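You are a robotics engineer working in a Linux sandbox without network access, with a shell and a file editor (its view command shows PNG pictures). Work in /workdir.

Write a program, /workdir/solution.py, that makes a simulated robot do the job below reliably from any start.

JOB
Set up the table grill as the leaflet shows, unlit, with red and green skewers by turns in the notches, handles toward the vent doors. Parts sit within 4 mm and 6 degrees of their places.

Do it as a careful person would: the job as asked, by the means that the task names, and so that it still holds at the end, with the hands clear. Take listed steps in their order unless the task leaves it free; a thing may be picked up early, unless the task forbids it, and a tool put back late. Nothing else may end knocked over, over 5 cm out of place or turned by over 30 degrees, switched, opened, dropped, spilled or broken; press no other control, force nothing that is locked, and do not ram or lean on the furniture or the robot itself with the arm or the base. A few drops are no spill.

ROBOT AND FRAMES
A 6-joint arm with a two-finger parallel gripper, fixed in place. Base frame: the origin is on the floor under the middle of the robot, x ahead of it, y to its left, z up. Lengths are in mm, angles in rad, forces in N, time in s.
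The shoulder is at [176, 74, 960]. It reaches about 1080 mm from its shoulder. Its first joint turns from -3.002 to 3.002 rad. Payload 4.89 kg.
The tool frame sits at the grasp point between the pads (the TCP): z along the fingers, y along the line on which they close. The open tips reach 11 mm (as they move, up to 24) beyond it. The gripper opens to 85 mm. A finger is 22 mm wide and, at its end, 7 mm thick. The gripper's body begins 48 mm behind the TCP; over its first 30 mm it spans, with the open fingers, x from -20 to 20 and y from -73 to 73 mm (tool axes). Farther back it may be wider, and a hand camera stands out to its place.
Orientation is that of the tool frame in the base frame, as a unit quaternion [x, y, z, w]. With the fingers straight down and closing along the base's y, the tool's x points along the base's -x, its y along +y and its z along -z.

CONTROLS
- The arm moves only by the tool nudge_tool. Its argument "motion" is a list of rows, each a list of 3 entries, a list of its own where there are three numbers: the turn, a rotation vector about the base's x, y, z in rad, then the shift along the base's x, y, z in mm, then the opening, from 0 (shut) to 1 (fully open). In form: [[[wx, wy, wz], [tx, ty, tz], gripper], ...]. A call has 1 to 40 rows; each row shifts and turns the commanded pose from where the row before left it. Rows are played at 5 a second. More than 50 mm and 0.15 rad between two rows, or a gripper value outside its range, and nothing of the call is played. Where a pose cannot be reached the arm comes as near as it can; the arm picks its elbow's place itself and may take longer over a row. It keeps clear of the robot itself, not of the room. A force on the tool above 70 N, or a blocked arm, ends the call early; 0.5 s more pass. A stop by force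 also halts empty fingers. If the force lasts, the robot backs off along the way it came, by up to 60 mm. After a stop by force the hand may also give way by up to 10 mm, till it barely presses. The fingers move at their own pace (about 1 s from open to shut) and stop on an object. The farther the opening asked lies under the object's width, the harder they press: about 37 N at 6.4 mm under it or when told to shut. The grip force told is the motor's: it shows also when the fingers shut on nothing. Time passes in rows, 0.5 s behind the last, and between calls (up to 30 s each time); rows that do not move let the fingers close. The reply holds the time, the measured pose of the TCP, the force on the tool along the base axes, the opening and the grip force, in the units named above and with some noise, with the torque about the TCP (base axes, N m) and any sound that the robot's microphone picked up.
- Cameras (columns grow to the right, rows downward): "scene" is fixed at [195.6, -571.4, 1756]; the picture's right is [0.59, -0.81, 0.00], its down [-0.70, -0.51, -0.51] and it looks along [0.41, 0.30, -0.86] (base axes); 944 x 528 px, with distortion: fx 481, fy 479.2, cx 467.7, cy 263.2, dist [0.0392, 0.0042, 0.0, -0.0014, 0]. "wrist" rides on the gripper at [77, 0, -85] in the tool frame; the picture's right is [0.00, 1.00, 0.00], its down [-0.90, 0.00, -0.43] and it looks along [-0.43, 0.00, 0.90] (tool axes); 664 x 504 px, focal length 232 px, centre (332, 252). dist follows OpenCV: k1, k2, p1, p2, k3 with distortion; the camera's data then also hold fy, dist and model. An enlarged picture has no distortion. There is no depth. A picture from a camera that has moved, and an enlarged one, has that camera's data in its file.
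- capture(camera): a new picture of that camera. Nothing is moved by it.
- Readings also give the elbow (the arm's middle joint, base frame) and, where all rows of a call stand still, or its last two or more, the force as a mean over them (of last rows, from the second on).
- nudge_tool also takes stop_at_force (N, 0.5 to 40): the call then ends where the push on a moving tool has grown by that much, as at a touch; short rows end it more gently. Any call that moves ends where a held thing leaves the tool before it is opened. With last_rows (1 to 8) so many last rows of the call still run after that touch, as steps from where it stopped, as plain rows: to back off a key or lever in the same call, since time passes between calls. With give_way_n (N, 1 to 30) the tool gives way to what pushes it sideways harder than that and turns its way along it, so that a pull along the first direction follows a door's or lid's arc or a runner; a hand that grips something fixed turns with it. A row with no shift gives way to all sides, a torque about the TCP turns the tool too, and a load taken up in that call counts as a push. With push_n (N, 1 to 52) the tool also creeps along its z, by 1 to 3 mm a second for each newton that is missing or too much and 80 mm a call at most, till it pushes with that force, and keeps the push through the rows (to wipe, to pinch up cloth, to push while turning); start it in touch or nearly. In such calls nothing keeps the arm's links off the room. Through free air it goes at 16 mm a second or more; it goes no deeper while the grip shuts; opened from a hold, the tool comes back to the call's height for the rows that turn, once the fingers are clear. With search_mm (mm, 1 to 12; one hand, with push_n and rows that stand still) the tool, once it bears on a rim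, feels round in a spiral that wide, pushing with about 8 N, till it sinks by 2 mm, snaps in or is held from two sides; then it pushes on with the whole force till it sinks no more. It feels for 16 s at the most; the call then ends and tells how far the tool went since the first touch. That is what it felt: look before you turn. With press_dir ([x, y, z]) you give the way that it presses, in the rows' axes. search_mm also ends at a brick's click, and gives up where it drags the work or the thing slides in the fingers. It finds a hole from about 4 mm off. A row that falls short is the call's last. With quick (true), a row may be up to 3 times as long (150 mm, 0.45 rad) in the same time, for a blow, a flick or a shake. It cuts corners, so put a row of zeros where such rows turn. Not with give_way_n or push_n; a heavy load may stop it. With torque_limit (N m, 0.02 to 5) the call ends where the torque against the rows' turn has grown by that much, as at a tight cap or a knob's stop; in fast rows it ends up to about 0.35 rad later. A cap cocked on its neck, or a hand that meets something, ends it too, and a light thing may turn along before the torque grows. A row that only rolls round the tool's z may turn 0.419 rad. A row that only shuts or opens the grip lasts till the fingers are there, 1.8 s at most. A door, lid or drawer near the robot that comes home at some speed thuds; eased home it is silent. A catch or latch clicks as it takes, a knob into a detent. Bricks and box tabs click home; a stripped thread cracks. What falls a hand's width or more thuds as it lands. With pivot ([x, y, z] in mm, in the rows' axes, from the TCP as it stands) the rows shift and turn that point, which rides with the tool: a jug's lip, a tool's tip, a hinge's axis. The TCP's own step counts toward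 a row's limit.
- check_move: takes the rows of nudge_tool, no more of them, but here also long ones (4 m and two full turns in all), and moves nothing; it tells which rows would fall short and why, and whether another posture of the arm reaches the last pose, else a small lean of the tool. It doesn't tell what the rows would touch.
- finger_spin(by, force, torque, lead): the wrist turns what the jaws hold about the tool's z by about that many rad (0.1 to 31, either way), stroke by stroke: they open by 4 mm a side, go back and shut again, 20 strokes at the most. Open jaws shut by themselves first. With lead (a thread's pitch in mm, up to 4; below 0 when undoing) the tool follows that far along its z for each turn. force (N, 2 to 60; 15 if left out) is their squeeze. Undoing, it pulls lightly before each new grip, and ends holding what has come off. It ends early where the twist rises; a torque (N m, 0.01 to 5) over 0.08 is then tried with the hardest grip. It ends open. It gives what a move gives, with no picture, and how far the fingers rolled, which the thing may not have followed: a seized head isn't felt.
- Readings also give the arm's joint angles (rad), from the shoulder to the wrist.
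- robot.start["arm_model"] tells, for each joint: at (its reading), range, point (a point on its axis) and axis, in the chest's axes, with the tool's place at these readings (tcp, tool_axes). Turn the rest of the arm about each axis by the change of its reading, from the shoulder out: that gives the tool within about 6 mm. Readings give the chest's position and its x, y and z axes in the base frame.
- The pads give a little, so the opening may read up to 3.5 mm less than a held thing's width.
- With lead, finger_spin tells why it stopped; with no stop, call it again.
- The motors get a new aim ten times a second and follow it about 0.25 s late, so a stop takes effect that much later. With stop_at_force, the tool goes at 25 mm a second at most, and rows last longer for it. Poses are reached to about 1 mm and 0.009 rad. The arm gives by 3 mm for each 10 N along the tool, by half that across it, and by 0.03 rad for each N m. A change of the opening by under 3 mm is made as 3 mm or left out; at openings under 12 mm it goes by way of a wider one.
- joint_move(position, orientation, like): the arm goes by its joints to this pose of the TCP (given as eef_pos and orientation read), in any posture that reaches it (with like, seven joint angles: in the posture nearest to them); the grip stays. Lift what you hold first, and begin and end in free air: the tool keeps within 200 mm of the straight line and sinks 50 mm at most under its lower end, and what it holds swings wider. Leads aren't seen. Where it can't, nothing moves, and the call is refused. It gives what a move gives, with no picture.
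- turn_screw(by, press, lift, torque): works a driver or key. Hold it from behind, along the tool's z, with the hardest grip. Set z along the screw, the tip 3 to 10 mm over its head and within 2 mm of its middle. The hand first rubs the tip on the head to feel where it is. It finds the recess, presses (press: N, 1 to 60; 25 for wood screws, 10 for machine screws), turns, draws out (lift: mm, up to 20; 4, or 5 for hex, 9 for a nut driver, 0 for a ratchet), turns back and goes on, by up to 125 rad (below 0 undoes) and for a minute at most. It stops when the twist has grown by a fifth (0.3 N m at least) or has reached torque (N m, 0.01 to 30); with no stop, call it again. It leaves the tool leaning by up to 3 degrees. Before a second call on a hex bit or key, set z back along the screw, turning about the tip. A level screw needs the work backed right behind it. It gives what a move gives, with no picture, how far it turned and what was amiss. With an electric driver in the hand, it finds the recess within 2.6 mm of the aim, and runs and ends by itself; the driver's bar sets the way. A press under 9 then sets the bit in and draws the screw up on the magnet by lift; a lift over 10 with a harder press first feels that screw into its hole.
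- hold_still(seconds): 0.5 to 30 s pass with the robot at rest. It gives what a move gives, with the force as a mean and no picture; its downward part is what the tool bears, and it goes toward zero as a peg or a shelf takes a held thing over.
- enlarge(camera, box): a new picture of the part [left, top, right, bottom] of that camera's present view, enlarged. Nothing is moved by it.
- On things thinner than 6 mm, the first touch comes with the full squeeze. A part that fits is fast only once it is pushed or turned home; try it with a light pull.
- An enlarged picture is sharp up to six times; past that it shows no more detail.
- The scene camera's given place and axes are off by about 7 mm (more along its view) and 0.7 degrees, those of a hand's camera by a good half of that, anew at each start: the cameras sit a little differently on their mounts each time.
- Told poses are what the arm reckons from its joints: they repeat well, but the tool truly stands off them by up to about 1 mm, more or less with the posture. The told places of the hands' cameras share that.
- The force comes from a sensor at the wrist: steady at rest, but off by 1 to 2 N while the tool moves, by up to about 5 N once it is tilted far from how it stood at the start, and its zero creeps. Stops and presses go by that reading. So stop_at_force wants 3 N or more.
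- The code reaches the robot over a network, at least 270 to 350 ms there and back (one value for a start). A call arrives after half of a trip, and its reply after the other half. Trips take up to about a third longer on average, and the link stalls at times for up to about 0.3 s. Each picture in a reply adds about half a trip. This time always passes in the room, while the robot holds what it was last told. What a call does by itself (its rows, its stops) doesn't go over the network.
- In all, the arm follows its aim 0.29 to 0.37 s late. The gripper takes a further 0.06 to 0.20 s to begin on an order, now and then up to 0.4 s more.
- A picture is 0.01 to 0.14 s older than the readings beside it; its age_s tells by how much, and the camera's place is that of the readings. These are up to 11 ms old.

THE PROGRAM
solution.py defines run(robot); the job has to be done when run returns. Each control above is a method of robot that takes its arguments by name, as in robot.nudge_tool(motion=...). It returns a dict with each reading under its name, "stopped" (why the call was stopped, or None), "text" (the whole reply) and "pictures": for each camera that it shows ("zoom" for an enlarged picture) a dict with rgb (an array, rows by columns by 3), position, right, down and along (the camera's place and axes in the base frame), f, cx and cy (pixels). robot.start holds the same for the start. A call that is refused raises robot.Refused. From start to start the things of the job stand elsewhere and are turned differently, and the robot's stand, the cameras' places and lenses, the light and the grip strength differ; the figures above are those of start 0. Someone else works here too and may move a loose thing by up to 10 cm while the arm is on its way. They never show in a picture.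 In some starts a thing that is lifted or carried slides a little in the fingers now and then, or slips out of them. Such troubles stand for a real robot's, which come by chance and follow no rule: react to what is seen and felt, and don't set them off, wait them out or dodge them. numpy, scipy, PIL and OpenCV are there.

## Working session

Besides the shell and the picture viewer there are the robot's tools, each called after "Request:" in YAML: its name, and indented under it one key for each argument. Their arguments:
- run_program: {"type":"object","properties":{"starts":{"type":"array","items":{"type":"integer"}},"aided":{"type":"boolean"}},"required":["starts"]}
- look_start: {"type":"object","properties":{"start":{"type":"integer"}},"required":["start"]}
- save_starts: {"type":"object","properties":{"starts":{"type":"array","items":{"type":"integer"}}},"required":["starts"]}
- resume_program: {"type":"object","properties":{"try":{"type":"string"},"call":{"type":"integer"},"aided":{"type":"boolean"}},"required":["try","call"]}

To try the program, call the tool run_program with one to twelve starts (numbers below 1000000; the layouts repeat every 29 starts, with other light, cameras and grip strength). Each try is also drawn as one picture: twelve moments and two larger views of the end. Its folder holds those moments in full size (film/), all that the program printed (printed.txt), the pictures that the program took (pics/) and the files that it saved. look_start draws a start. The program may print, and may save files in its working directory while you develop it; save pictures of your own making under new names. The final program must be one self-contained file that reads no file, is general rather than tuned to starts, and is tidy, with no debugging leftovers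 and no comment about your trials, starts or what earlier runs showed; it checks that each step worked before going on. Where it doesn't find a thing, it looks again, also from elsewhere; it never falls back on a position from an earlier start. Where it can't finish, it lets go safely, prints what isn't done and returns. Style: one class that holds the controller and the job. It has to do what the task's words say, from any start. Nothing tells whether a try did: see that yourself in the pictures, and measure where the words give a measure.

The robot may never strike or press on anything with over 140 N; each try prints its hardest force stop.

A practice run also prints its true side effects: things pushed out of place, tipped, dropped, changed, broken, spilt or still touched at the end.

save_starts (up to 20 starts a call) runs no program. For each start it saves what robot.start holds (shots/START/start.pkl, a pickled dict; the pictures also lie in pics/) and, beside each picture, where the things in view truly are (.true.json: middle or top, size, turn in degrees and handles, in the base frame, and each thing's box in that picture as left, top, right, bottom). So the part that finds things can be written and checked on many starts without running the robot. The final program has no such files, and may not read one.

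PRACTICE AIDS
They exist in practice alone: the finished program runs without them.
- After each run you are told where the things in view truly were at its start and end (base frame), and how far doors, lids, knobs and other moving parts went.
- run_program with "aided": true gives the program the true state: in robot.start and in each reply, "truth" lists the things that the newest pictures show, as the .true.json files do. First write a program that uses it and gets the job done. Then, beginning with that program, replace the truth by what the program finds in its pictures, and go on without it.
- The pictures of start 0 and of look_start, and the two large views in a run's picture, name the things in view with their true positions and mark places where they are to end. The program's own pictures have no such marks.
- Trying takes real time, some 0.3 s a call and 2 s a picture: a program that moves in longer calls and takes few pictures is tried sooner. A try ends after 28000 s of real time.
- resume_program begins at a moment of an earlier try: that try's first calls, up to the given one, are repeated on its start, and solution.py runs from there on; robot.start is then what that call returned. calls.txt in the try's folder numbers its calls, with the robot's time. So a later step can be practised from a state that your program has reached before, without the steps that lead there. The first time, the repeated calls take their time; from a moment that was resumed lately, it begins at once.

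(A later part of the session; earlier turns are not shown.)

```bash
cd /workdir && cat src/a_models.py
```

```text
"""Sets up the table grill as its leaflet shows.

Every part has a wire model that is found in the hand camera's pictures and fitted to their edges.
Grasps and paths are checked against the fitted models, tight fits are felt home, and each part is
looked at again once it is let go. Lengths are in mm; poses are 4x4 matrices in the base frame.
"""
import functools
import itertools
from types import SimpleNamespace as Record

import cv2
import numpy as np
from numpy.linalg import inv, norm
from scipy.spatial import ConvexHull
from scipy.spatial.transform import Rotation

UP = np.array([0.0, 0.0, 1.0])
SIDES = (-1, 1)


# ---------------------------------------------------------------- poses

def pose(axes=np.eye(3), place=(0, 0, 0)):
    result = np.eye(4)
    result[:3, :3], result[:3, 3] = axes, place
    return result


def shift(x=0.0, y=0.0, z=0.0):
    return pose(place=(x, y, z))


def twist(six):
    """The pose of a shift (mm) and a rotation vector (rad)."""
    return pose(cv2.Rodrigues(np.array(six[3:], float))[0], six[:3])


def turn(axis, degrees):
    return twist(np.r_[0, 0, 0, np.eye(3)["xyz".index(axis)] * np.radians(degrees)])


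def carry(frame, points):
    return np.asarray(points, float) @ frame[:3, :3].T + frame[:3, 3]


def spin(a, b):
    """The rotation vector that turns pose a into pose b."""
    return Rotation.from_matrix(b[:3, :3] @ a[:3, :3].T).as_rotvec()


def apart(a, b):
    """Millimetres and degrees between two poses."""
    cosine = ((a[:3, :3] * b[:3, :3]).sum() - 1) / 2
    return norm(a[:3, 3] - b[:3, 3]), np.degrees(np.arccos(np.clip(cosine, -1, 1)))


def slant(direction):
    """Degrees between a unit vector and the vertical."""
    return np.degrees(np.arccos(np.clip(direction[2], -1, 1)))


def heading(direction):
    return np.degrees(np.arctan2(direction[1], direction[0]))


def unit(vectors):
    return vectors / np.maximum(norm(vectors, axis=-1, keepdims=True), 1e-9)


DOWN = turn("y", 180)


# ---------------------------------------------------------------- convex bodies

def block(x0, x1, y0, y1, z0, z1):
    return np.array(list(itertools.product((x0, x1), (y0, y1), (z0, z1))), float)


def drum(radius, z0, z1, sides=16):
    angles = np.arange(sides) * 2 * np.pi / sides
    return np.array([(radius * np.cos(a), radius * np.sin(a), z) for z in (z0, z1) for a in angles])


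def solid(bodies):
    """The faces of some convex bodies, each given by its corners."""
    faces = [np.unique(ConvexHull(body).equations.round(5) + 0.0, axis=0) for body in bodies]
    return Record(planes=np.vstack(faces), first=np.cumsum([0] + [len(f) for f in faces[:-1]]))


def skin(bodies, step):
    """Points on the surface of some convex bodies."""
    points = []
    for body in bodies:
        for a, b, c in body[ConvexHull(body).simplices]:
            count = int(max(norm(a - b), norm(b - c), norm(c - a)) / step) + 1
            i, j = np.triu_indices(count + 1)
            points.append(a + np.outer(i, b - a) / count + np.outer(count - j, c - a) / count)
    points = np.vstack(points)
    keep = np.unique(np.round(points / (0.6 * step)), axis=0, return_index=True)[1]
    return np.vstack([points[keep], *bodies])


def depths(body, points):
    """How far each point is outside a solid (below 0: inside)."""
    heights = body.planes @ np.vstack([points.T, np.ones(len(points))])
    return np.min([rows.max(0) for rows in np.split(heights, body.first[1:])], axis=0)


def distance(a, b, into, most):
    """The least distance of model a, which stands at into in b's frame, from b, if it is under most."""
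    reach = np.abs(into[:3, :3]) @ a.half + b.half + most
    if (np.abs(carry(into, a.middle) - b.middle) > reach).any():
        return most
    for one, other, frame in ((a, b, into), (b, a, inv(into))):
        points = carry(frame, one.skin)
        near = points[(np.abs(points - other.middle) < other.half + most).all(1)]
        if not len(near):
            break
        most = min(most, depths(other.solid, near).min())
    return most


def hides(body, points, eye, slack):
    """Which of the points a solid, shrunk by slack, hides from the eye."""
    heights = points @ body.planes[:, :3].T + body.planes[:, 3] + slack
    rates = body.planes[:, :3] @ eye + body.planes[:, 3] + slack - heights
    times = -heights / np.where(np.abs(rates) < 1e-9, 1e-9, rates)
    enter = np.maximum.reduceat(np.where(rates <= -1e-9, times, 0), body.first, axis=1)
    leave = np.minimum.reduceat(np.where(rates > -1e-9, times, 1), body.first, axis=1)
    return (np.maximum(enter, 0) < np.minimum(leave, 1)).any(1)


# ---------------------------------------------------------------- wire models
# An edge point is a row: place, direction, and the radius of the rod whose outline it marks.

def line(a, b, step=5.0, radius=0.0):
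    a, b = np.array(a, float), np.array(b, float)
    count = max(2, int(norm(b - a) / step))
    places = a + np.outer((np.arange(count) + 0.75) / (count + 0.5), b - a)
    return np.c_[places, np.tile(unit(b - a), (count, 1)), np.full(count, radius)]


def rod(a, b, radius, step=5.0):
    return np.vstack([line(a, b, step, side * radius) for side in SIDES])


def loop(corners, step=5.0):
    return np.vstack([line(a, b, step) for a, b in zip(corners, np.roll(corners, 1, axis=0))])


def oblong(x0, x1, y0, y1, z, step=5.0):
    return loop([(x0, y0, z), (x1, y0, z), (x1, y1, z), (x0, y1, z)], step)


def cage(x0, x1, y0, y1, z0, z1, step=5.0):
    posts = [line((x, y, z0), (x, y, z1), step) for x in (x0, x1) for y in (y0, y1)]
    return np.vstack([oblong(x0, x1, y0, y1, z0, step), oblong(x0, x1, y0, y1, z1, step), *posts])


def hoop(frame, radius, count=32):
    a = np.arange(count) * 2 * np.pi / count
    outward, along = np.c_[np.cos(a), np.sin(a), 0 * a], np.c_[-np.sin(a), np.cos(a), 0 * a]
    return np.c_[carry(frame, radius * outward), along @ frame[:3, :3].T, 0 * a]


def patch(colour, xs, ys, zs):
    return [(colour, point) for point in itertools.product(xs, ys, zs)]


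def model(edges, bodies, spots=(), rests=(np.eye(4),), twins=(np.eye(4),), span=360, axle=None, skin_step=5.0):
    """rests: the ways it lies on a top; twins: turns that leave it as it is; span: its distinct yaws;
    axle: the axis of a thing that looks much the same from all round."""
    corners = np.vstack(bodies)
    middle = (corners.min(0) + corners.max(0)) / 2
    return Record(edges=np.vstack(edges), bodies=bodies, solid=solid(bodies), skin=skin(bodies, skin_step),
                  corners=corners, middle=middle, half=corners.max(0) - middle,
                  radius=norm(corners - middle, axis=1).max(),
                  colours=[c for c, _ in spots], spots=np.array([p for _, p in spots], float).reshape(-1, 3),
                  rests=rests, twins=twins, span=span, axle=axle)


HALF_TURN = (np.eye(4), turn("z", 180))
RIM = 110.0
MAT_THICKNESS = 8.0
NOTCHES = (-95, -57, -19, 19, 57, 95)


def grill_model():
    """Origin under the middle of the body, x along it, the vent doors toward -y."""
    edges = [hoop(shift(0, 107.4, 85.7), 27.9), hoop(shift(0, 107.4, 85.7), 24.0)]
    bodies = [block(-135, 135, -77, 77, 0, 28), carry(shift(0, 107.4), drum(22, 61, 65.7))]
    for k in range(12):
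        bodies.append(carry(shift(0, 107.4) @ turn("z", 30 * k), block(24.2, 27.5, -7, 7, 78, 85.7)))
    for s in SIDES:
        edges += [line((-110, s * 53.9, RIM), (110, s * 53.9, RIM), 7),
                  line((s * 110.3, -40, RIM), (s * 110.3, 40, RIM), 5)]
        bodies += [block(-135, 135, s * 54, s * 77, 0, RIM), block(s * 124.4, s * 135, -77, 77, 0, RIM),
                   block(s * 110.3, s * 135, -40, 40, 0, RIM), block(s * 110.3, s * 135, -77, 77, 0, 100),
                   block(s * 60 - 32.7, s * 60 + 32.7, -86.4, -76, 22, 26)]
        for z in (91.8, 81.9, 21.8):
            edges += [line((-118, s * 77.6, z), (118, s * 77.6, z), 12),
                      line((s * 135.7, -60, z), (s * 135.7, 60, z), 12)]
        for t in SIDES:
            lip, inner, outer = (s * 60 + t * x for x in (21.0, 29.0, 32.7))
            edges += [line((s * 119.9, t * 77.6, 25), (s * 119.9, t * 77.6, 80), 8),
                      line((s * 135.7, t * 62.2, 25), (s * 135.7, t * 62.2, 80), 8),
                      oblong(s * 110.3, s * 124.2, t * 40, t * 53, RIM, 4)[3:],
                      line((outer, -86.4, 61.7), (outer, -78, 61.7), 3),
                      line((inner, -82.6, 61.7), (inner, -78, 61.7), 3),
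                      line((lip, -82.6, 61.7), (inner, -82.6, 61.7), 3),
                      line((outer, -86.4, 25), (outer, -86.4, 60), 7),
                      line((lip, -86.4, 30), (lip, -86.4, 60), 7)]
            bodies += [block(inner, outer, -86.4, -76, 22, 61.7), block(lip, outer, -86.4, -82.6, 22, 61.7)]
    return model(edges, bodies, skin_step=20)


def rim_model():
    """The grill as it looks from afar."""
    edges = [oblong(-134.6, 134.6, -76.8, 76.8, 108, 10), oblong(-110.3, 110.3, -54, 54, RIM, 10),
             hoop(shift(0, 107.4, 85.7), 27.9, 16)]
    spots = patch("cream", range(-120, 121, 40), (-66, 66), [RIM]) + patch("cream", (-123, 123), (-25, 25), [RIM])
    return model(edges, [block(-134, 134, -76, 76, 0, 107)], spots + patch("dark", (-8, 8), (107, 118), [66]),
                 skin_step=40)


def pan_model():
    bodies = [block(-109, 109, -52, 52, 0, 2), block(-20, 20, -6, 6, 2, 20)]
    for s in SIDES:
        bodies += [block(-109, 109, s * 50.5, s * 52, 0, 22), block(s * 107.5, s * 109, -52, 52, 0, 22)]
    edges = [oblong(-108.3, 108.3, -51.5, 51.5, 21.8), oblong(-19.6, 19.6, -5.6, 5.6, 19.7, 6)]
    return model(edges, bodies, twins=HALF_TURN, span=180, skin_step=7)


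def grate_model():
    edges = [oblong(-5.7, 5.7, -19.8, 19.8, 22.5, 7)]
    for s, (z, step) in itertools.product(SIDES, ((4.7, 9), (0, 14))):
        edges += [line((s * 108.8, -51, z), (s * 108.8, 51, z), step),
                  line((-108, s * 51.8, z), (108, s * 51.8, z), 2 * step)]
    for k, s, t in itertools.product(range(-6, 7), SIDES, SIDES):
        edges.append(line((k * 14.57 + s * 3.1, t * 6, 4.7), (k * 14.57 + s * 3.1, t * 42, 4.7), 18))
    edges.append([(14.57 * (k + 0.5), y, 4.7, 1, 0, 0, 0) for y in (-44, -4, 4, 44) for k in range(-7, 7)])
    spots = patch("dark", range(-90, 91, 45), (-48, 0, 48), [5]) + patch("dark", (-105, 105), (-25, 25), [5])
    return model(edges, [block(-109, 109, -52, 52, 0, 5), block(-6, 6, -20, 20, 5, 23)], spots,
                 twins=HALF_TURN, span=180, skin_step=7)


def log_model():
    body = drum(15.5, -40, 40, 6)[:, [2, 0, 1]]
    edges = [loop(body[:6]), loop(body[6:])] + [line(a, b) for a, b in zip(body[:6], body[6:])]
    spots = patch("dark", (-33, -11, 11, 33), (-11, 11), [7.8]) + patch("dark", (-33, 0, 33), [0], [13.4])
    twins = [half @ turn("x", 60 * k) for half in HALF_TURN for k in range(6)]
    return model(edges, [body], spots, [shift(z=13.4)], twins, 180, axle=0)


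def grounded(bodies, frame):
    """The pose in which some bodies, turned like this, rest on the origin."""
    corners = carry(frame, np.vstack(bodies))
    return shift(*-(corners.min(0) + corners.max(0))[:2] / 2, -corners[:, 2].min()) @ frame


DOOR = [block(-28, 28, -1.5, 1.5, 0, 54), block(-8, 8, -21.5, -1.5, 39.7, 52)]
ON_KNOB, ON_BACK = (grounded(DOOR, turn("x", degrees)) for degrees in (62, -90))


def door_model():
    """Origin in the middle of the plate's lower edge, the knob toward -y."""
    edges = [cage(-27.9, 27.9, -1.3, 1.3, 0.1, 53.8, 4), cage(-7.4, 7.4, -21, -1.5, 40, 51.8, 5)]
    for x, y in itertools.product((-12, 0, 12), (-1.5, 1.5)):
        edges.append(loop([(x - 2.4, y, 11), (x + 2.4, y, 11), (x + 2.4, y, 27.8), (x - 2.4, y, 27.8)], 5))
    spots = patch("brass", (-21, 21), (-1.5, 1.5), (6, 20, 34, 48)) + patch("brass", (-8, 8), [1.5], (35, 47))
    spots += patch("knob", (-4, 4), [-21.5], (43, 49)) + patch("knob", (-4, 4), (-9, -17), [52])
    leaning = [turn("x", degrees) for degrees in (52, 73, 90, 103, -68)]
    leaning += [turn("y", side * degrees) @ turn("x", 90) for side in SIDES for degrees in (30, 48)]
    return model(edges, DOOR, spots, [ON_KNOB, ON_BACK, np.eye(4), *(grounded(DOOR, lean) for lean in leaning)],
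                 skin_step=4)


def rail_model():
    ends = [-124] + [x + s * 6.7 for x in NOTCHES for s in SIDES] + [124]
    edges = [oblong(a, b, -6, 6, 22, 4) for a, b in zip(ends[::2], ends[1::2])]
    edges += [oblong(-124, 124, -6, 6, 0, 16)] + [line((x, y, 0), (x, y, 22)) for x in (-124, 124) for y in (-6, 6)]
    edges += [line((x, y, 13), (x + s * 6.7, y, 22)) for x in NOTCHES for s in SIDES for y in (-6, 6)]
    bodies = [block(-124, 124, -6, 6, 0, 13)] + [block(a, b, -6, 6, 0, 22) for a, b in zip(ends[::2], ends[1::2])]
    rests = [grounded(bodies, turn("x", degrees)) for degrees in (0, 90, 180, -90)]
    return model(edges, bodies, rests=rests, twins=HALF_TURN, span=180)


def notch_model():
    """What tells a rail's top from its underside."""
    edges = [line((x + s * 6.7, -5, 22), (x + s * 6.7, 5, 22), 2) for x in NOTCHES for s in SIDES]
    return model(edges, [block(-124, 124, -6, 6, 0, 22)], skin_step=200)


def pot_model():
    edges = [hoop(shift(z=52), 20.2), hoop(shift(z=51.5), 22.4, 16), hoop(shift(z=2.5), 22.1, 24),
             rod((0, 0, 4), (0, 0, 50), 22.5, 4)]
    spots = [("brown", p) for p in drum(21.3, 52, 52, 8)[:8]] + [("brown", p) for p in drum(22.5, 22, 40, 8)]
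    return model(edges, [drum(22.8, 0, 52)], spots, [np.eye(4), shift(0, 6, -2) @ turn("x", 16)],
                 [turn("z", a) for a in range(0, 360, 15)], axle=2)


def skewer_model(colour):
    """Origin in the middle of the food, the tip toward +y."""
    edges = [oblong(-4.35, 4.35, -113.6, -81.3, 0.7, 3), rod((0, -80, 0), (0, -33, 0), 1.4),
             rod((0, 34, 0), (0, 60, 0), 0.7)]
    bodies = [block(-4.35, 4.35, -113.6, -81.3, -1.2, 1.2), block(-0.7, 0.7, -82, 71, -0.7, 0.7)]
    spots = patch("wood", [0], (-108, -98, -88), [1.2])
    for y, tint in ((-21.6, colour), (0, "red"), (21.6, colour)):
        if tint == "red":
            edges.append(cage(-10.2, 10.2, y - 10.2, y + 10.2, -9.3, 9.3))
            bodies.append(block(-10.3, 10.3, y - 10.3, y + 10.3, -9.6, 9.6))
        else:
            edges += [hoop(shift(x, y) @ turn("y", 90), 9.6, 12) for x in (-10.7, 10.7)]
            edges.append(rod((-10, y, 0), (10, y, 0), 9.8))
            bodies.append(carry(shift(y=y) @ turn("y", 90), drum(9.8, -10.8, 10.8, 8)))
        spots += patch(tint, (-5, 5), (y - 4, y + 4), [9.6])
    return model(edges, bodies, spots, [shift(z=10)], (np.eye(4), turn("y", 180)), axle=1)


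def mat_model():
    """The heat board with its two slotted stands for the doors."""
    edges, bodies = [oblong(-440, 440, -165, 165, -1, 30)], [block(-440, 440, -165, 165, -MAT_THICKNESS, 0)]
    for x in (-385, -295):
        edges.append(oblong(x - 32.5, x + 32.5, -131.2, -120.8, 22, 8))
        bodies += [block(x - 33, x + 33, -126 + s * 2, -126 + s * 5.5, 0, 22) for s in SIDES]
    spots = patch("grey", range(-425, 426, 85), (-155, 155), [0]) + patch("wood", (-455, 455), (-100, 0, 100), [-8])
    shape = model(edges, bodies, spots, skin_step=200)
    shape.skin = skin(bodies[1:], 6)
    return shape


def leaflet_model():
    """Origin in the middle of the sheet's lower edge."""
    sheet = turn("x", -38)
    corners = carry(sheet, [(-210, 0, 297), (-210, 0, 0), (210, 0, 0), (210, 0, 297)])
    edges = [line(corners[1], corners[2], 10)] + [line(carry(sheet, (x, 0, 0)), carry(sheet, (x, 0, 70)))
                                                  for x in (-210, 210)]
    spots = [("white", p) for p in carry(sheet, [(x, 0, 16) for x in range(-190, 191, 38)])]
    spots += patch("wood", range(-190, 191, 76), [-12], [0])
    return model(edges, [np.vstack([corners, [(-210, 200, 0), (210, 200, 0)]])], spots,
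                 [shift(z=-MAT_THICKNESS)], skin_step=200)


MODELS = {"grill": grill_model(), "rim": rim_model(), "mat": mat_model(), "leaflet": leaflet_model(),
          "fire grate": grate_model(), "ash pan": pan_model(), "rail": rail_model(), "notches": notch_model(),
          "green skewer": skewer_model("green"), "red skewer": skewer_model("red"),
          "log": log_model(), "vent door": door_model(), "glaze pot": pot_model()}


# ---------------------------------------------------------------- the hand

FULL_OPENING = 85.0
CAMERA = shift(77, 0, -85) @ turn("y", -25.5) @ turn("z", 90)


def tip_reach(width):
    """How far the finger tips stand beyond the TCP at this opening."""
    return np.sqrt(57.5 ** 2 - (width / 2 - 5.5) ** 2) - 33.0


def link(a, b, radius, half_depth):
    """A finger link between two pivots (y, z) of the tool frame."""
    ends = drum(radius, -half_depth, half_depth, 8)[:, [2, 0, 1]]
    return np.vstack([ends + (0, *a), ends + (0, *b)])


@functools.lru_cache(maxsize=None)
def hand_model(width):
    y, tip = width / 2, tip_reach(width)
    swing = 0.8 * (1 - width / FULL_OPENING)
    knuckle = (30.6 + 31.7 * np.cos(swing - 0.12), -83.5 + 31.7 * np.sin(swing - 0.12))
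    elbow, root = (y + 24.3, tip - 50.5), (y + 7.5, tip - 44.5)
    finger = [np.vstack([block(-11, 11, y, y + 6.7, tip - 37.5, tip - 3), block(-8, 8, y, y + 6.7, tip - 3, tip)]),
              np.vstack([block(-7.5, 7.5, y, y + 11.5, tip - 6, tip - 7),
                         block(-7.5, 7.5, y, y + 13.5, tip - 12, tip - 43)]),
              link(root, elbow, 6.3, 13.5), link(elbow, knuckle, 6.3, 13.5), link(root, (13.2, -77.5), 6.5, 19.5)]
    fingers = [body * (1, s, 1) for body in finger for s in SIDES]
    palm = [np.vstack([block(-19, 19, -22, 22, -48, -49), block(-19, 19, -42, 42, -75, -100)]),
            drum(39, -200, -100), block(-56, -33, -22, 22, -122, -82), block(38, 76, -6, 6, -126, -100),
            carry(CAMERA, block(-16, 16, -16, 16, -29, 1))]
    points = np.vstack([skin(fingers[:4], 4), skin(fingers[4:], 7), skin(palm, 12)])
    middle = (points.min(0) + points.max(0)) / 2
    return Record(bodies=fingers + palm[:1], cover=solid(fingers + palm[:1]), solid=solid(fingers + palm),
                  skin=points, corners=np.vstack(fingers + palm), middle=middle, half=points.max(0) - middle)


# ---------------------------------------------------------------- the arm

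UPPER_ARM, FOREARM, SIDESTEP, WRIST_LINK, HAND_LENGTH, WRIST_RADIUS = 425.0, 392.0, 134.0, 100.0, 242.0, 62.0


def posture(tool, shoulder):
    """The elbow's bend, the wrist's roll and the wrist joints' places at a pose; None if it is out of reach."""
    x, y, z = tool[:3, :3].T
    wrist = tool[:3, 3] - HAND_LENGTH * z - shoulder
    radius = np.hypot(*wrist[:2])
    if radius < 2 * SIDESTEP:
        return None
    pan = np.arctan2(wrist[1], wrist[0]) - np.arcsin(SIDESTEP / radius)
    ahead, aside = np.array([np.cos(pan), np.sin(pan), 0]), np.array([-np.sin(pan), np.cos(pan), 0])
    axis = ahead * z[2] - UP * (ahead @ z)
    axis /= max(np.sqrt(axis @ axis), 1e-9)
    joint = wrist + WRIST_LINK * axis
    cosine = ((joint @ ahead) ** 2 + joint[2] ** 2 - UPPER_ARM ** 2 - FOREARM ** 2) / (2 * UPPER_ARM * FOREARM)
    bend, roll = np.arccos(min(max(cosine, -1), 1)), np.arctan2(-axis @ y, axis @ x)
    if not 0.28 < bend < 2.68 or abs(roll) > 2.88 or abs(aside @ z) > 0.85 or abs(pan) > 2.9:
        return None
    return Record(bend=bend, roll=roll, joints=shoulder + np.array([wrist, joint, joint - SIDESTEP * aside]))


def crossings(start, goal):
    """Ways between two poses on which a level thing stays level, the shorter turn first."""
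    x, y, z, w = Rotation.from_matrix(goal[:3, :3] @ start[:3, :3].T).as_quat()
    yaw = (np.degrees(2 * np.arctan2(z, w)) + 180) % 360 - 180
    tilt, step = spin(start, turn("z", -yaw) @ goal), goal[:3, 3] - start[:3, 3]
    for timing, degrees in itertools.product((1, 3, 1 / 3), (yaw, yaw - np.copysign(360, yaw))):
        count = int(max(norm(step) / 40, (abs(degrees) + np.degrees(norm(tilt))) / 7.5) * max(timing, 1 / timing)) + 2
        shares = [(t ** max(1, 1 / timing), t ** max(1, timing)) for t in np.linspace(0, 1, count)]
        yield [pose((turn("z", degrees * turned) @ twist(np.r_[0, 0, 0, tilt * turned]) @ start)[:3, :3],
                    start[:3, 3] + moved * step) for moved, turned in shares]


def raised(frame, height):
    return shift(z=height) @ frame


# ---------------------------------------------------------------- grips and seats

def pinches(width, centres, yaws=(0, 180), leans=(0,), reaches=(5,), rolls=(0,), best_lean=0, cost=0.0, gentle=False,
            feel=0.0, axes=np.eye(4)):
    """Tool poses in a part's frame, the tips so far past a centre, and up to feel deeper if nothing is in the way.
    A rolled grip turns the part as it shuts."""
    grips = []
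    for (rank, centre), yaw, lean, reach, roll in itertools.product(enumerate(centres), yaws, leans, reaches, rolls):
        frame = axes @ shift(*centre) @ turn("z", yaw) @ turn("y", lean)
        hand = DOWN @ shift(z=reach - tip_reach(width))
        price = cost + 0.3 * rank + 0.03 * abs(lean - best_lean) + 0.15 * (reaches[0] - reach) + 0.1 * abs(roll)
        grips.append(Record(taken=frame @ turn("x", roll) @ hand, held=frame @ hand, width=width, gentle=gentle,
                            feel=feel, cost=price))
    return grips


def knob_grips(leans):
    return [grip for s in SIDES for grip in pinches(16, [(0, -15.5, 46)], [s * 90], [-s * lean for lean in leans],
                                                    (6, 4, 2), best_lean=-s * 32)]


def edge_grips(width, axes):
    """Grips across a door's plate, from its back."""
    return [grip for s, (reaches, extras) in itertools.product(SIDES, (((8, 5.5), {}), ((3,), {"cost": 1.5, "feel": 3})))
            for grip in pinches(width, [(0, 0, z) for z in (42, 32, 37, 47, 24, 14)], [s * 90],
                                [s * lean for lean in (15, 25, 35, 45, 60, 75, 90, 110)], reaches, best_lean=s * 30,
                                axes=axes, **extras)]


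LEANS = (0, -10, 10, -20, 20, -30, 30, -40, 40)
ROLLS = (0, -8, 8, -14, 14, -20, 20)
SKEWER_GRIPS = pinches(9, [(0, -95, 0), (0, -102, 0)], (90, -90), (*LEANS, -50, 50), (5, 3.5), gentle=True)
GRIPS = {
    "ash pan": (pinches(12, [(0, 0, 12)], (0, 180), LEANS, (6.5, 4.5, 2.5))
                + pinches(40, [(0, 0, 12)], (90, -90), LEANS, (6.5, 4.5, 2.5), cost=1.0)),
    "fire grate": (pinches(12, [(0, 0, 15)], (90, -90), LEANS, (6.5, 4.5, 2.5))
                   + pinches(40, [(0, 0, 15)], (0, 180), LEANS, (6.5, 4.5, 2.5), cost=1.0)),
    "log": (pinches(31, [(0, 0, 0), (-12, 0, 0), (12, 0, 0)], (0, 180), LEANS[:7], (8.5,))
            + pinches(80, [(0, 0, 0)], (90, -90), LEANS, cost=2.0)),
    "vent door": knob_grips((12, 20, 28, 35, 42, 50, 58)),
    "rail": pinches(12, [(x, 0, 16) for x in (0, -38, 38)], (0, 180), LEANS[:5], (4.5, 2.5), ROLLS),
    "glaze pot": pinches(46, [(0, 0, 40)], range(0, 360, 30), LEANS[:5], (14, 8)),
    "red skewer": SKEWER_GRIPS, "green skewer": SKEWER_GRIPS}
UPTURNED_RAIL_GRIPS = pinches(12, [(x, 0, -6) for x in (0, -38, 38)], (0, 180), LEANS[:5], (4.5, 2.5), ROLLS,
                              axes=turn("x", 180))
TOPPLED_RAIL_GRIPS = [grip for s in SIDES for grip in pinches(
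    22, [(x, -11 * s, 0) for x in (-38, 38)], (0, 180), LEANS[:5], (2.5, 1, -0.5), ROLLS, axes=turn("x", -90 * s))]
SQUARE_KNOB_GRIPS = knob_grips((75, 90))
QUARTERS = [shift(z=27) @ turn("y", degrees) @ shift(z=-27) for degrees in (0, 90, 180, 270)]
EDGE_GRIPS = [edge_grips(width, axes) for width, axes in zip((56, 54, 56, 54), QUARTERS)]
LOG_NIPS = [grip for roll in (0, -7, 7, -14, 14, -21, 21) for width, above in ((24, 6), (21, 9)) for grip in pinches(
    width, [(0, 0, 0)], reaches=(-above,), cost=0.05 * abs(roll) + 0.2 * above, axes=turn("x", roll))]


PUSHER = 4


def sweeps(skewer):
    """Paths of the narrow fingers that swing a skewer's handle round, each with the skewer's pose after it."""
    for side, degrees, yaw, lean in itertools.product(SIDES, (25, 35, 45), (0, 180), LEANS[:5]):
        beside = shift(-side * 20, -97, -5.5) @ turn("z", yaw) @ turn("y", lean) @ DOWN @ shift(z=-tip_reach(PUSHER))
        path = [skewer.frame @ turn("z", side * a) @ beside for a in np.linspace(0, degrees + 3, 6)]
        yield Record(path=path, landed=skewer.frame @ turn("z", side * degrees), cost=0.02 * (abs(lean) + degrees))


def pushes(thing, ground):
    """Straight paths of the narrow fingers that push a thing along a top, each with its pose after it."""
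    shape = thing.shape
    x, y, _ = carry(thing.frame, shape.middle)
    floor = carry(thing.frame, shape.corners)[:, 2].min()
    for z, course, yaw in itertools.product({floor, max(floor, ground)}, range(0, 360, 20), (0, 90, 180, 270)):
        way = turn("z", course)[:3, 0]
        tools = [shift(*(x, y, z + 4) - back * way) @ turn("z", course + yaw) @ DOWN @ shift(z=-tip_reach(PUSHER))
                 for back in np.arange(shape.radius + 24, 0, -3)]
        free = list(itertools.takewhile(
            lambda tool: distance(hand_model(PUSHER), shape, inv(thing.frame) @ tool, 5) > 4, tools))
        for length in (16, 26) if 0 < len(free) < len(tools) else ():
            path = [shift(*a * way) @ free[-1] for a in np.linspace(0, length + 5, 6)]
            yield Record(path=path, landed=shift(*length * way) @ thing.frame, cost=0.02 * length + (yaw % 180 == 0))


def stage(kind, seat, mouth, tight=False, standoff=0.0, lifts=(0,), margins=(5, 3, 2)):
    """A part's seat in the grill. Its fit begins so far above it, it comes down at a standoff in y,
    and it may be let go at one of the lifts, the fingers opening by one of the margins."""
    return Record(kind=kind, seat=seat, mouth=mouth, tight=tight, standoff=standoff, lifts=lifts, margins=margins)


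BASE = [stage("ash pan", shift(z=28), 82, True, lifts=(0, 2.5, 5)),
        stage("fire grate", shift(z=50), 60, True, lifts=(0, 2.5, 5))]
FUEL = [stage("log", shift(x, y, 68.5), 55, lifts=(11,), margins=(0.6,))
        for y in (20.3, -20.3) for x in (-58, 58)]
TRIM = [*[stage("vent door", shift(x, -80.2, 25.5) @ turn("x", 1), 36.5, True, -10) for x in (-60, 60)],
        *[stage("rail", shift(0, y, 100), 10, True) for y in (46.5, -46.5)],
        stage("glaze pot", shift(0, 107.4, 65.7), 20, True, 6),
        *[stage(("red skewer", "green skewer")[k % 2], shift(x, 0, 115), 14) for k, x in enumerate(NOTCHES)]]
STEPS = BASE + FUEL + TRIM
```

```bash
cd /workdir && cat src/b_vision.py
```

```text
# ---------------------------------------------------------------- pictures

def make_view(picture, mount=np.eye(4), width=None):
    """A picture with its camera; a hand camera's comes with its mount's error and the jaws' opening."""
    rgb, f = np.ascontiguousarray(picture["rgb"], np.uint8), float(picture["f"])
    centre = np.array([picture["cx"], picture["cy"]], float) - 0.5
    if picture.get("dist") is not None:
        lens, plain = ([[f, 0, centre[0]], [0, fy, centre[1]], [0, 0, 1]] for fy in (picture.get("fy", f), f))
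        rgb = cv2.undistort(rgb, np.array(lens), np.array(picture["dist"], float), None, np.array(plain))
    left, _, right = np.linalg.svd(np.c_[picture["right"], picture["down"], picture["along"]])
    told = pose(left @ right, picture["position"])
    image = cv2.GaussianBlur(255 * (rgb / np.float32(255)) ** 0.7, (0, 0), 0.8)
    slopes = [cv2.Sobel(image, cv2.CV_32F, dx, 1 - dx, scale=1 / 8) for dx in (1, 0)]
    grain = float(np.median(norm(slopes[0][::3, ::3], axis=2)))
    view = Record(rgb=rgb, image=image, slopes=slopes, grain=grain, f=f, centre=centre, told=told,
                  camera=told @ mount, tool=None if width is None else told @ inv(CAMERA), width=width, tints=None)
    view.free = free_pixels(view)
    return view


def project(view, points):
    local = carry(inv(view.camera), points)
    return view.f * local[..., :2] / np.maximum(local[..., 2:], 1.0) + view.centre


def blank(mask, view, bodies, frame):
    for body in bodies:
        outline = cv2.convexHull(np.clip(project(view, carry(frame, body)), -2e4, 2e4).astype(np.int32))
        cv2.fillConvexPoly(mask, outline, 0)


def free_pixels(view):
    """Where the hand is not in the picture."""
    mask = np.ones(view.rgb.shape[:2], np.uint8)
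    if view.tool is not None:
        blank(mask, view, hand_model(round(view.width)).bodies, view.tool)
    return cv2.erode(mask, np.ones((9, 9)), borderValue=0, borderType=cv2.BORDER_CONSTANT)


def tints(view):
    """For each colour that a model names, where the picture shows it."""
    if view.tints is None:
        r, g, b = np.moveaxis(cv2.GaussianBlur(view.rgb.astype(np.float32), (0, 0), 1.0) + 4, 2, 0)
        light = (r + g + b) / 3
        usual = np.percentile(light[::4, ::4], 70)
        plain = (np.abs(r / g - 1) < 0.17) & (np.abs(b / g - 1) < 0.2)
        masks = {"red": (r > 1.7 * g) & (b > 0.7 * g), "green": (g > 1.05 * r) & (g > 1.35 * b),
                 "brown": (r > 1.1 * g) & (r > 1.14 * b) & (light < 0.8 * usual),
                 "knob": (r > 1.03 * b) & (b > 0.68 * g) & (light < 0.9 * usual),
                 "brass": (b < 0.5 * g) & (r < 1.6 * g) & (r > g),
                 "wood": (r > 1.03 * g) & (r < 1.6 * g) & (b < 0.82 * g) & (b > 0.35 * g),
                 "cream": (r > 1.03 * g) & (r < 1.35 * g) & (b < 0.95 * g) & (b > 0.66 * g) & (light > usual),
                 "dark": (light < 0.6 * usual) & (r < 1.35 * g), "grey": plain & (light > 0.4 * usual),
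                 "white": plain & (light > usual)}
        view.tints = {name: mask.astype(np.uint8) for name, mask in masks.items()}
    return view.tints


def sample(image, pixels):
    pixels = pixels.astype(np.float32)
    return cv2.remap(image, pixels[..., 0], pixels[..., 1], cv2.INTER_LINEAR, borderMode=cv2.BORDER_REPLICATE)


def in_sight(view, points, covers):
    """Which points the picture shows; covers are (solid, pose, slack)."""
    pixels = project(view, points)
    size = np.array(view.rgb.shape[1::-1])
    seen = (pixels > 5).all(1) & (pixels < size - 6).all(1)
    if view.tool is not None:
        covers = [*covers, (hand_model(round(view.width)).cover, view.tool, -1.2)]
    for body, frame, slack in covers:
        if seen.any():
            back = inv(frame)
            seen[seen] = ~hides(body, carry(back, points[seen]), carry(back, view.camera[:3, 3]), slack)
    return seen


def outline(edges, frame, eye):
    """Places and directions of a model's edge points as the eye sees them."""
    points, along = carry(frame, edges[:, :3]), edges[:, 3:6] @ frame[:3, :3].T
    across = np.cross(along, unit(eye - points))
    return points + edges[:, 6:] * unit(across), along, norm(across, axis=1) > 0.3


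def match(view, edges, frame, covers, reach):
    """For each edge point in sight, the likeliest edge of the picture within reach (mm) across it."""
    points, along, usable = outline(edges, frame, view.camera[:3, 3])
    usable[usable] = in_sight(view, points[usable], covers)
    if usable.sum() < 3:
        return None
    points, along = points[usable], along[usable]
    pixels = project(view, points)
    along = unit(project(view, points + along) - pixels)
    normal = along[:, ::-1] * (1, -1)
    scale = carry(inv(view.camera), points)[:, 2] / view.f
    span = np.maximum(reach / scale, 2.0)
    step = max(0.5, span.max() / 24)
    offsets = step * np.arange(-int(span.max() / step) - 2, int(span.max() / step) + 3)
    across = lengthwise = 0
    for slide in (-2, 0, 2):
        grid = pixels[:, None] + offsets[:, None] * normal[:, None] + slide * along[:, None]
        dx, dy = sample(view.slopes[0], grid), sample(view.slopes[1], grid)
        across = across + (dx * normal[:, None, :1] + dy * normal[:, None, 1:]) / 3
        lengthwise = lengthwise + (dx * along[:, None, :1] + dy * along[:, None, 1:]) / 3
    slope = norm(across, axis=2)
    clean = np.clip((slope - 1.5 * norm(lengthwise, axis=2) - 1.5 * view.grain) / (4 + 2 * view.grain), 0, None)
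    peaks = (slope[:, 1:-1] >= slope[:, 2:]) & (slope[:, 1:-1] >= slope[:, :-2])
    merit = peaks * clean[:, 1:-1] ** 0.4 * np.exp(-(offsets[1:-1] / span[:, None]) ** 2)
    rows, best = np.arange(len(points)), merit.argmax(1) + 1
    before, top, after = (slope[rows, best + k] for k in (-1, 0, 1))
    found = offsets[best] + step * np.clip((before - after) / np.minimum(2 * (before + after - 2 * top), -1e-6), -1, 1)
    return Record(view=view, points=carry(inv(frame), points), normal=normal, scale=scale, offset=found,
                  pixels=pixels + found[:, None] * normal, trust=np.minimum(clean[rows, best], 1) * (merit.max(1) > 0))


def misfit(found, frame, reach):
    """Points, their misses (mm), each miss's gradient by the point's place, and robust weights."""
    view, points = found.view, carry(frame, found.points)
    miss = ((project(view, points) - found.pixels) * found.normal).sum(1) * found.scale
    local = carry(inv(view.camera), points)
    slope = np.c_[found.normal, -(found.normal * local[:, :2]).sum(1) / local[:, 2]] @ view.camera[:3, :3].T
    noise = np.hypot(0.2, 0.4 * found.scale)
    weight = found.trust / (1 + (miss / np.maximum(reach / 3, noise)) ** 2) / noise ** 2
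    return points, miss, slope, weight * min(1.0, 40 / len(miss))


def jacobian(points, slope, frame):
    """How the misses change with a twist of the points about this frame's axes."""
    return np.c_[slope @ frame[:3, :3], np.cross(points - frame[:3, 3], slope) @ frame[:3, :3]]


def firmness(spread):
    """The prior of a twist that is known to within so many mm and degrees."""
    return np.diag(1 / np.r_[spread[:3], np.radians(spread[3:])] ** 2)


def refine(shape, start, views, covers, spread, reaches=(4, 2.5, 1.5, 1), axes=None):
    """Fits a model to the pictures; spread is the doubt in its start pose, about the frame axes."""
    if axes is None:
        axes = shift(*carry(start, shape.middle))
    prior, change, frame = firmness(spread), np.zeros(6), start
    for reach in reaches:
        found = [match(view, shape.edges, frame, [(shape.solid, frame, 0.6), *covers], reach) for view in views]
        for _ in range(3):
            normal, gradient = prior.copy(), prior @ change
            for item in filter(None, found):
                points, miss, slope, weight = misfit(item, frame, reach)
                rows = jacobian(points, slope, pose(axes[:3, :3], carry(axes, change[:3])))
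                normal += rows.T @ (rows * weight[:, None])
                gradient += rows.T @ (weight * miss)
            change = change - np.linalg.solve(normal, gradient)
            frame = axes @ twist(change) @ inv(axes) @ start
    return frame


def agreement(shape, frame, views, covers):
    """0 to 1: how well the pictures show the model at this pose, by its edges and its colours."""
    covers = [(shape.solid, frame, 0.6), *covers]
    hits, tinted = [], []
    for view in views:
        found = match(view, shape.edges, frame, covers, 1.0)
        if found is not None:
            hits += list(found.trust * np.exp(-(found.offset / np.hypot(1.0, 0.8 / found.scale)) ** 2))
        if len(shape.spots):
            spots = carry(frame, shape.spots)
            pixels = project(view, spots).round().astype(int)
            tinted += [tints(view)[shape.colours[i]][pixels[i, 1], pixels[i, 0]]
                       for i in np.flatnonzero(in_sight(view, spots, covers))]
    edge_share = sum(hits) / (len(hits) + 10)
    return edge_share * (0.4 + 0.6 * np.mean(tinted)) if tinted else edge_share


# ---------------------------------------------------------------- searching a top

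BINS = 12
LATTICE = np.array(list(itertools.product(np.linspace(-0.8, 0.8, 5), repeat=3)))


def make_chart(views, ground, area, cell=2.5, masked=(), margin=135):
    """The pictures laid on the level planes over an area (x0, x1, y0, y1) of the ground frame."""
    rim = int(margin / cell)
    size = np.array([(area[1] - area[0]) / cell, (area[3] - area[2]) / cell], int) + 1
    masks = [view.free.copy() for view in views]
    for mask, view in zip(masks, views):
        for bodies, frame in masked:
            blank(mask, view, bodies, frame)
    return Record(views=views, masks=masks, ground=ground, cell=cell, size=size, rim=rim, layers={},
                  corner=np.array(area[::2], float))


def layer(chart, height):
    """Maps (0 to 255) of the edges by direction and of the colours, for things at this height."""
    if height not in chart.layers:
        size = tuple(int(n) for n in chart.size + 2 * chart.rim)
        fine, cell = (2 * size[0], 2 * size[1]), chart.cell / 2
        origin = chart.corner - chart.rim * chart.cell - cell / 2
        grid = np.array([[cell, 0, origin[0]], [0, cell, origin[1]], [0, 0, height], [0, 0, 1]])
        maps, count = {}, np.full(size[::-1], 0.02, np.float32)
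        for view, mask in zip(chart.views, chart.masks):
            lens = np.array([[view.f, 0, view.centre[0]], [0, view.f, view.centre[1]], [0, 0, 1]])
            warp = lens @ (inv(view.camera) @ chart.ground @ grid)[:3]
            lay = functools.partial(cv2.warpPerspective, M=warp, dsize=fine,
                                    flags=cv2.INTER_LINEAR | cv2.WARP_INVERSE_MAP)
            shrink = functools.partial(cv2.resize, dsize=size, interpolation=cv2.INTER_AREA)
            pixels = cell * view.f / max(view.camera[2, 3] - chart.ground[2, 3] - height, 50)
            image = lay(cv2.GaussianBlur(view.image, (0, 0), max(0.3, 0.45 * pixels)))
            dx, dy = (cv2.Sobel(image, cv2.CV_32F, k, 1 - k, scale=1 / 8) for k in (1, 0))
            xx, xy, yy = (cv2.transform(a * b, np.ones((1, 3))) for a, b in ((dx, dx), (dx, dy), (dy, dy)))
            strength = np.clip(np.sqrt(xx + yy) / (7 * min(1, pixels) ** 0.7) - 0.3, 0, 1)
            angle = np.arctan2(2 * xy, xx - yy) / 2
            valid = shrink(lay(mask).astype(np.float32))
            count += valid
            for k in range(BINS):
                off = np.abs((angle - np.float32((k / BINS - 0.5) * np.pi)) % np.float32(np.pi) - np.float32(np.pi / 2))
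                answer = cv2.dilate(strength * np.clip(1.6 - off * 4, 0, 1), np.ones((3, 3)))
                maps[k] = maps.get(k, 0) + valid * shrink(answer)
            for name, tint in tints(view).items():
                maps[name] = maps.get(name, 0) + valid * shrink(lay(tint).astype(np.float32))
        chart.layers[height] = {key: cv2.convertScaleAbs((total + 0.005) / count, alpha=255)
                                for key, total in maps.items()}
    return chart.layers[height]


def template(shape, rest):
    """The level edges and the coloured spots of a resting model that show from above."""
    def shown(points, slack):
        eyes = [carry(inv(rest), (300 * x, 300 * y, 2000)) for x in SIDES for y in SIDES]
        return ~np.any([hides(shape.solid, carry(inv(rest), points), eye, slack) for eye in eyes], axis=0)
    points, along, usable = outline(shape.edges, rest, 1e5 * UP)
    keep = np.flatnonzero(usable & (np.abs(along[:, 2]) < 0.7) & shown(points, 0.6))
    keep = keep[np.linspace(0, len(keep) - 1, min(len(keep), 72)).astype(int)]
    spots = carry(rest, shape.spots)
    lit = np.flatnonzero(shown(spots, 2)) if len(spots) else []
    return points[keep], np.arctan2(along[keep, 0], -along[keep, 1]), spots[lit], [shape.colours[i] for i in lit]


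def sweep(shape, chart, count, floors=(0,), variants=1, taken=()):
    """The likeliest free places of a model that rests on one of the floors, with some variants of each."""
    width, height = chart.size
    step = np.clip(np.degrees(2 * chart.cell / shape.radius), 2, 10)
    guesses = []
    for floor, rest in itertools.product(floors, shape.rests):
        rest = shift(z=floor) @ rest
        rest = shift(*-carry(rest, shape.middle)[:2]) @ rest
        points, normals, spots, colours = template(shape, rest)
        places = np.vstack([points, spots])
        layers = [layer(chart, 8 * round((z - 4) / 8) + 4) for z in places[:, 2]]
        for yaw in np.arange(0, shape.span, step):
            cells = np.clip(np.round(carry(turn("z", yaw), places)[:, :2] / chart.cell).astype(int) + chart.rim,
                            0, 2 * chart.rim)
            keys = [*np.round((normals + np.radians(yaw)) * BINS / np.pi).astype(int) % BINS, *colours]
            totals = np.zeros((2, height, width), np.uint16)
            for index, ((i, j), key, maps) in enumerate(zip(cells, keys, layers)):
                totals[int(index >= len(points))] += maps[key][j:j + height, i:i + width]
            score = totals[0] / np.float32(255 * len(points))
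            if colours:
                score *= 0.3 + totals[1] * np.float32(0.7 / 255 / len(colours))
            peaks = np.flatnonzero((score >= cv2.dilate(score, np.ones((5, 5)))) & (score > 0.5 * score.max()))
            for peak in peaks[np.argsort(-score.flat[peaks])[:3 * count + 6]]:
                place = chart.corner + chart.cell * np.array([peak % width, peak // width])
                guesses.append((score.flat[peak], place, yaw, rest))
    groups = []
    for score, place, yaw, rest in sorted(guesses, key=lambda guess: -guess[0])[:1500]:
        guess = Record(shape=shape, score=score, frame=chart.ground @ shift(*place) @ turn("z", yaw) @ rest)
        group = next((group for group in groups if overlap(guess, group[0], 14)), None)
        if group is None:
            if len(groups) == count:
                break
            if not any(overlap(guess, thing) for thing in taken):
                groups.append([guess])
        elif len(group) < variants and all(mm > 7 or degrees > 10 for mm, degrees in
                                           (offset(shape, guess.frame, other.frame) for other in group)):
            group.append(guess)
    return [guess for group in groups for guess in group]


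def nearest_twin(shape, frame, other):
    """The pose that puts the model where frame does and is turned the least from other."""
    return max((frame @ twin for twin in shape.twins), key=lambda t: (t[:3, :3] * other[:3, :3]).sum())


def offset(shape, frame, other):
    """Millimetres and degrees by which a model at one pose is off another."""
    twin = nearest_twin(shape, frame, other)
    degrees = apart(twin, other)[1]
    if shape.axle is not None:
        degrees = np.degrees(np.arccos(np.clip(twin[:3, shape.axle] @ other[:3, shape.axle], -1, 1)))
    return norm(carry(twin, shape.middle) - carry(other, shape.middle)), degrees


def overlap(a, b, margin=0.0):
    """Whether two things that were seen would have to share their room."""
    into = inv(b.frame) @ a.frame
    if norm(carry(into, a.shape.middle) - b.shape.middle) > a.shape.radius + b.shape.radius + margin:
        return False
    inside = np.abs(carry(into, a.shape.middle + a.shape.half * LATTICE) - b.shape.middle) < b.shape.half + margin
    around = np.abs(carry(inv(into), b.shape.middle + b.shape.half * LATTICE) - a.shape.middle) < a.shape.half + margin
    return max(inside.all(1).mean(), around.all(1).mean()) > 0.12


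def calibrate(views, grill, mount, reaches):
    """Fits the level grill's pose and the hand camera's mount together."""
    shape = MODELS["grill"]
    prior = np.zeros((12, 12))
    prior[:6, :6], prior[6:, 6:] = firmness([50, 50, 50, 1e-4, 1e-4, 20]), firmness([6, 6, 6, 0.6, 0.6, 0.6])
    for reach in reaches:
        found = [match(view, shape.edges, grill, [(shape.solid, grill, 0.6)], reach) for view in views]
        for _ in range(4):
            normal, gradient = prior.copy(), prior @ np.r_[np.zeros(6), mount[:3, 3], spin(np.eye(4), mount)]
            for item in filter(None, found):
                points, miss, slope, weight = misfit(item, grill, reach)
                rows = np.c_[jacobian(points, slope, grill), -jacobian(points, slope, item.view.camera)]
                normal += rows.T @ (rows * weight[:, None])
                gradient += rows.T @ (weight * miss)
            change = -np.linalg.solve(normal, gradient)
            grill, mount = grill @ twist(change[:6]), mount @ twist(change[6:])
            for view in views:
                view.camera = view.told @ mount
    return grill, mount
```

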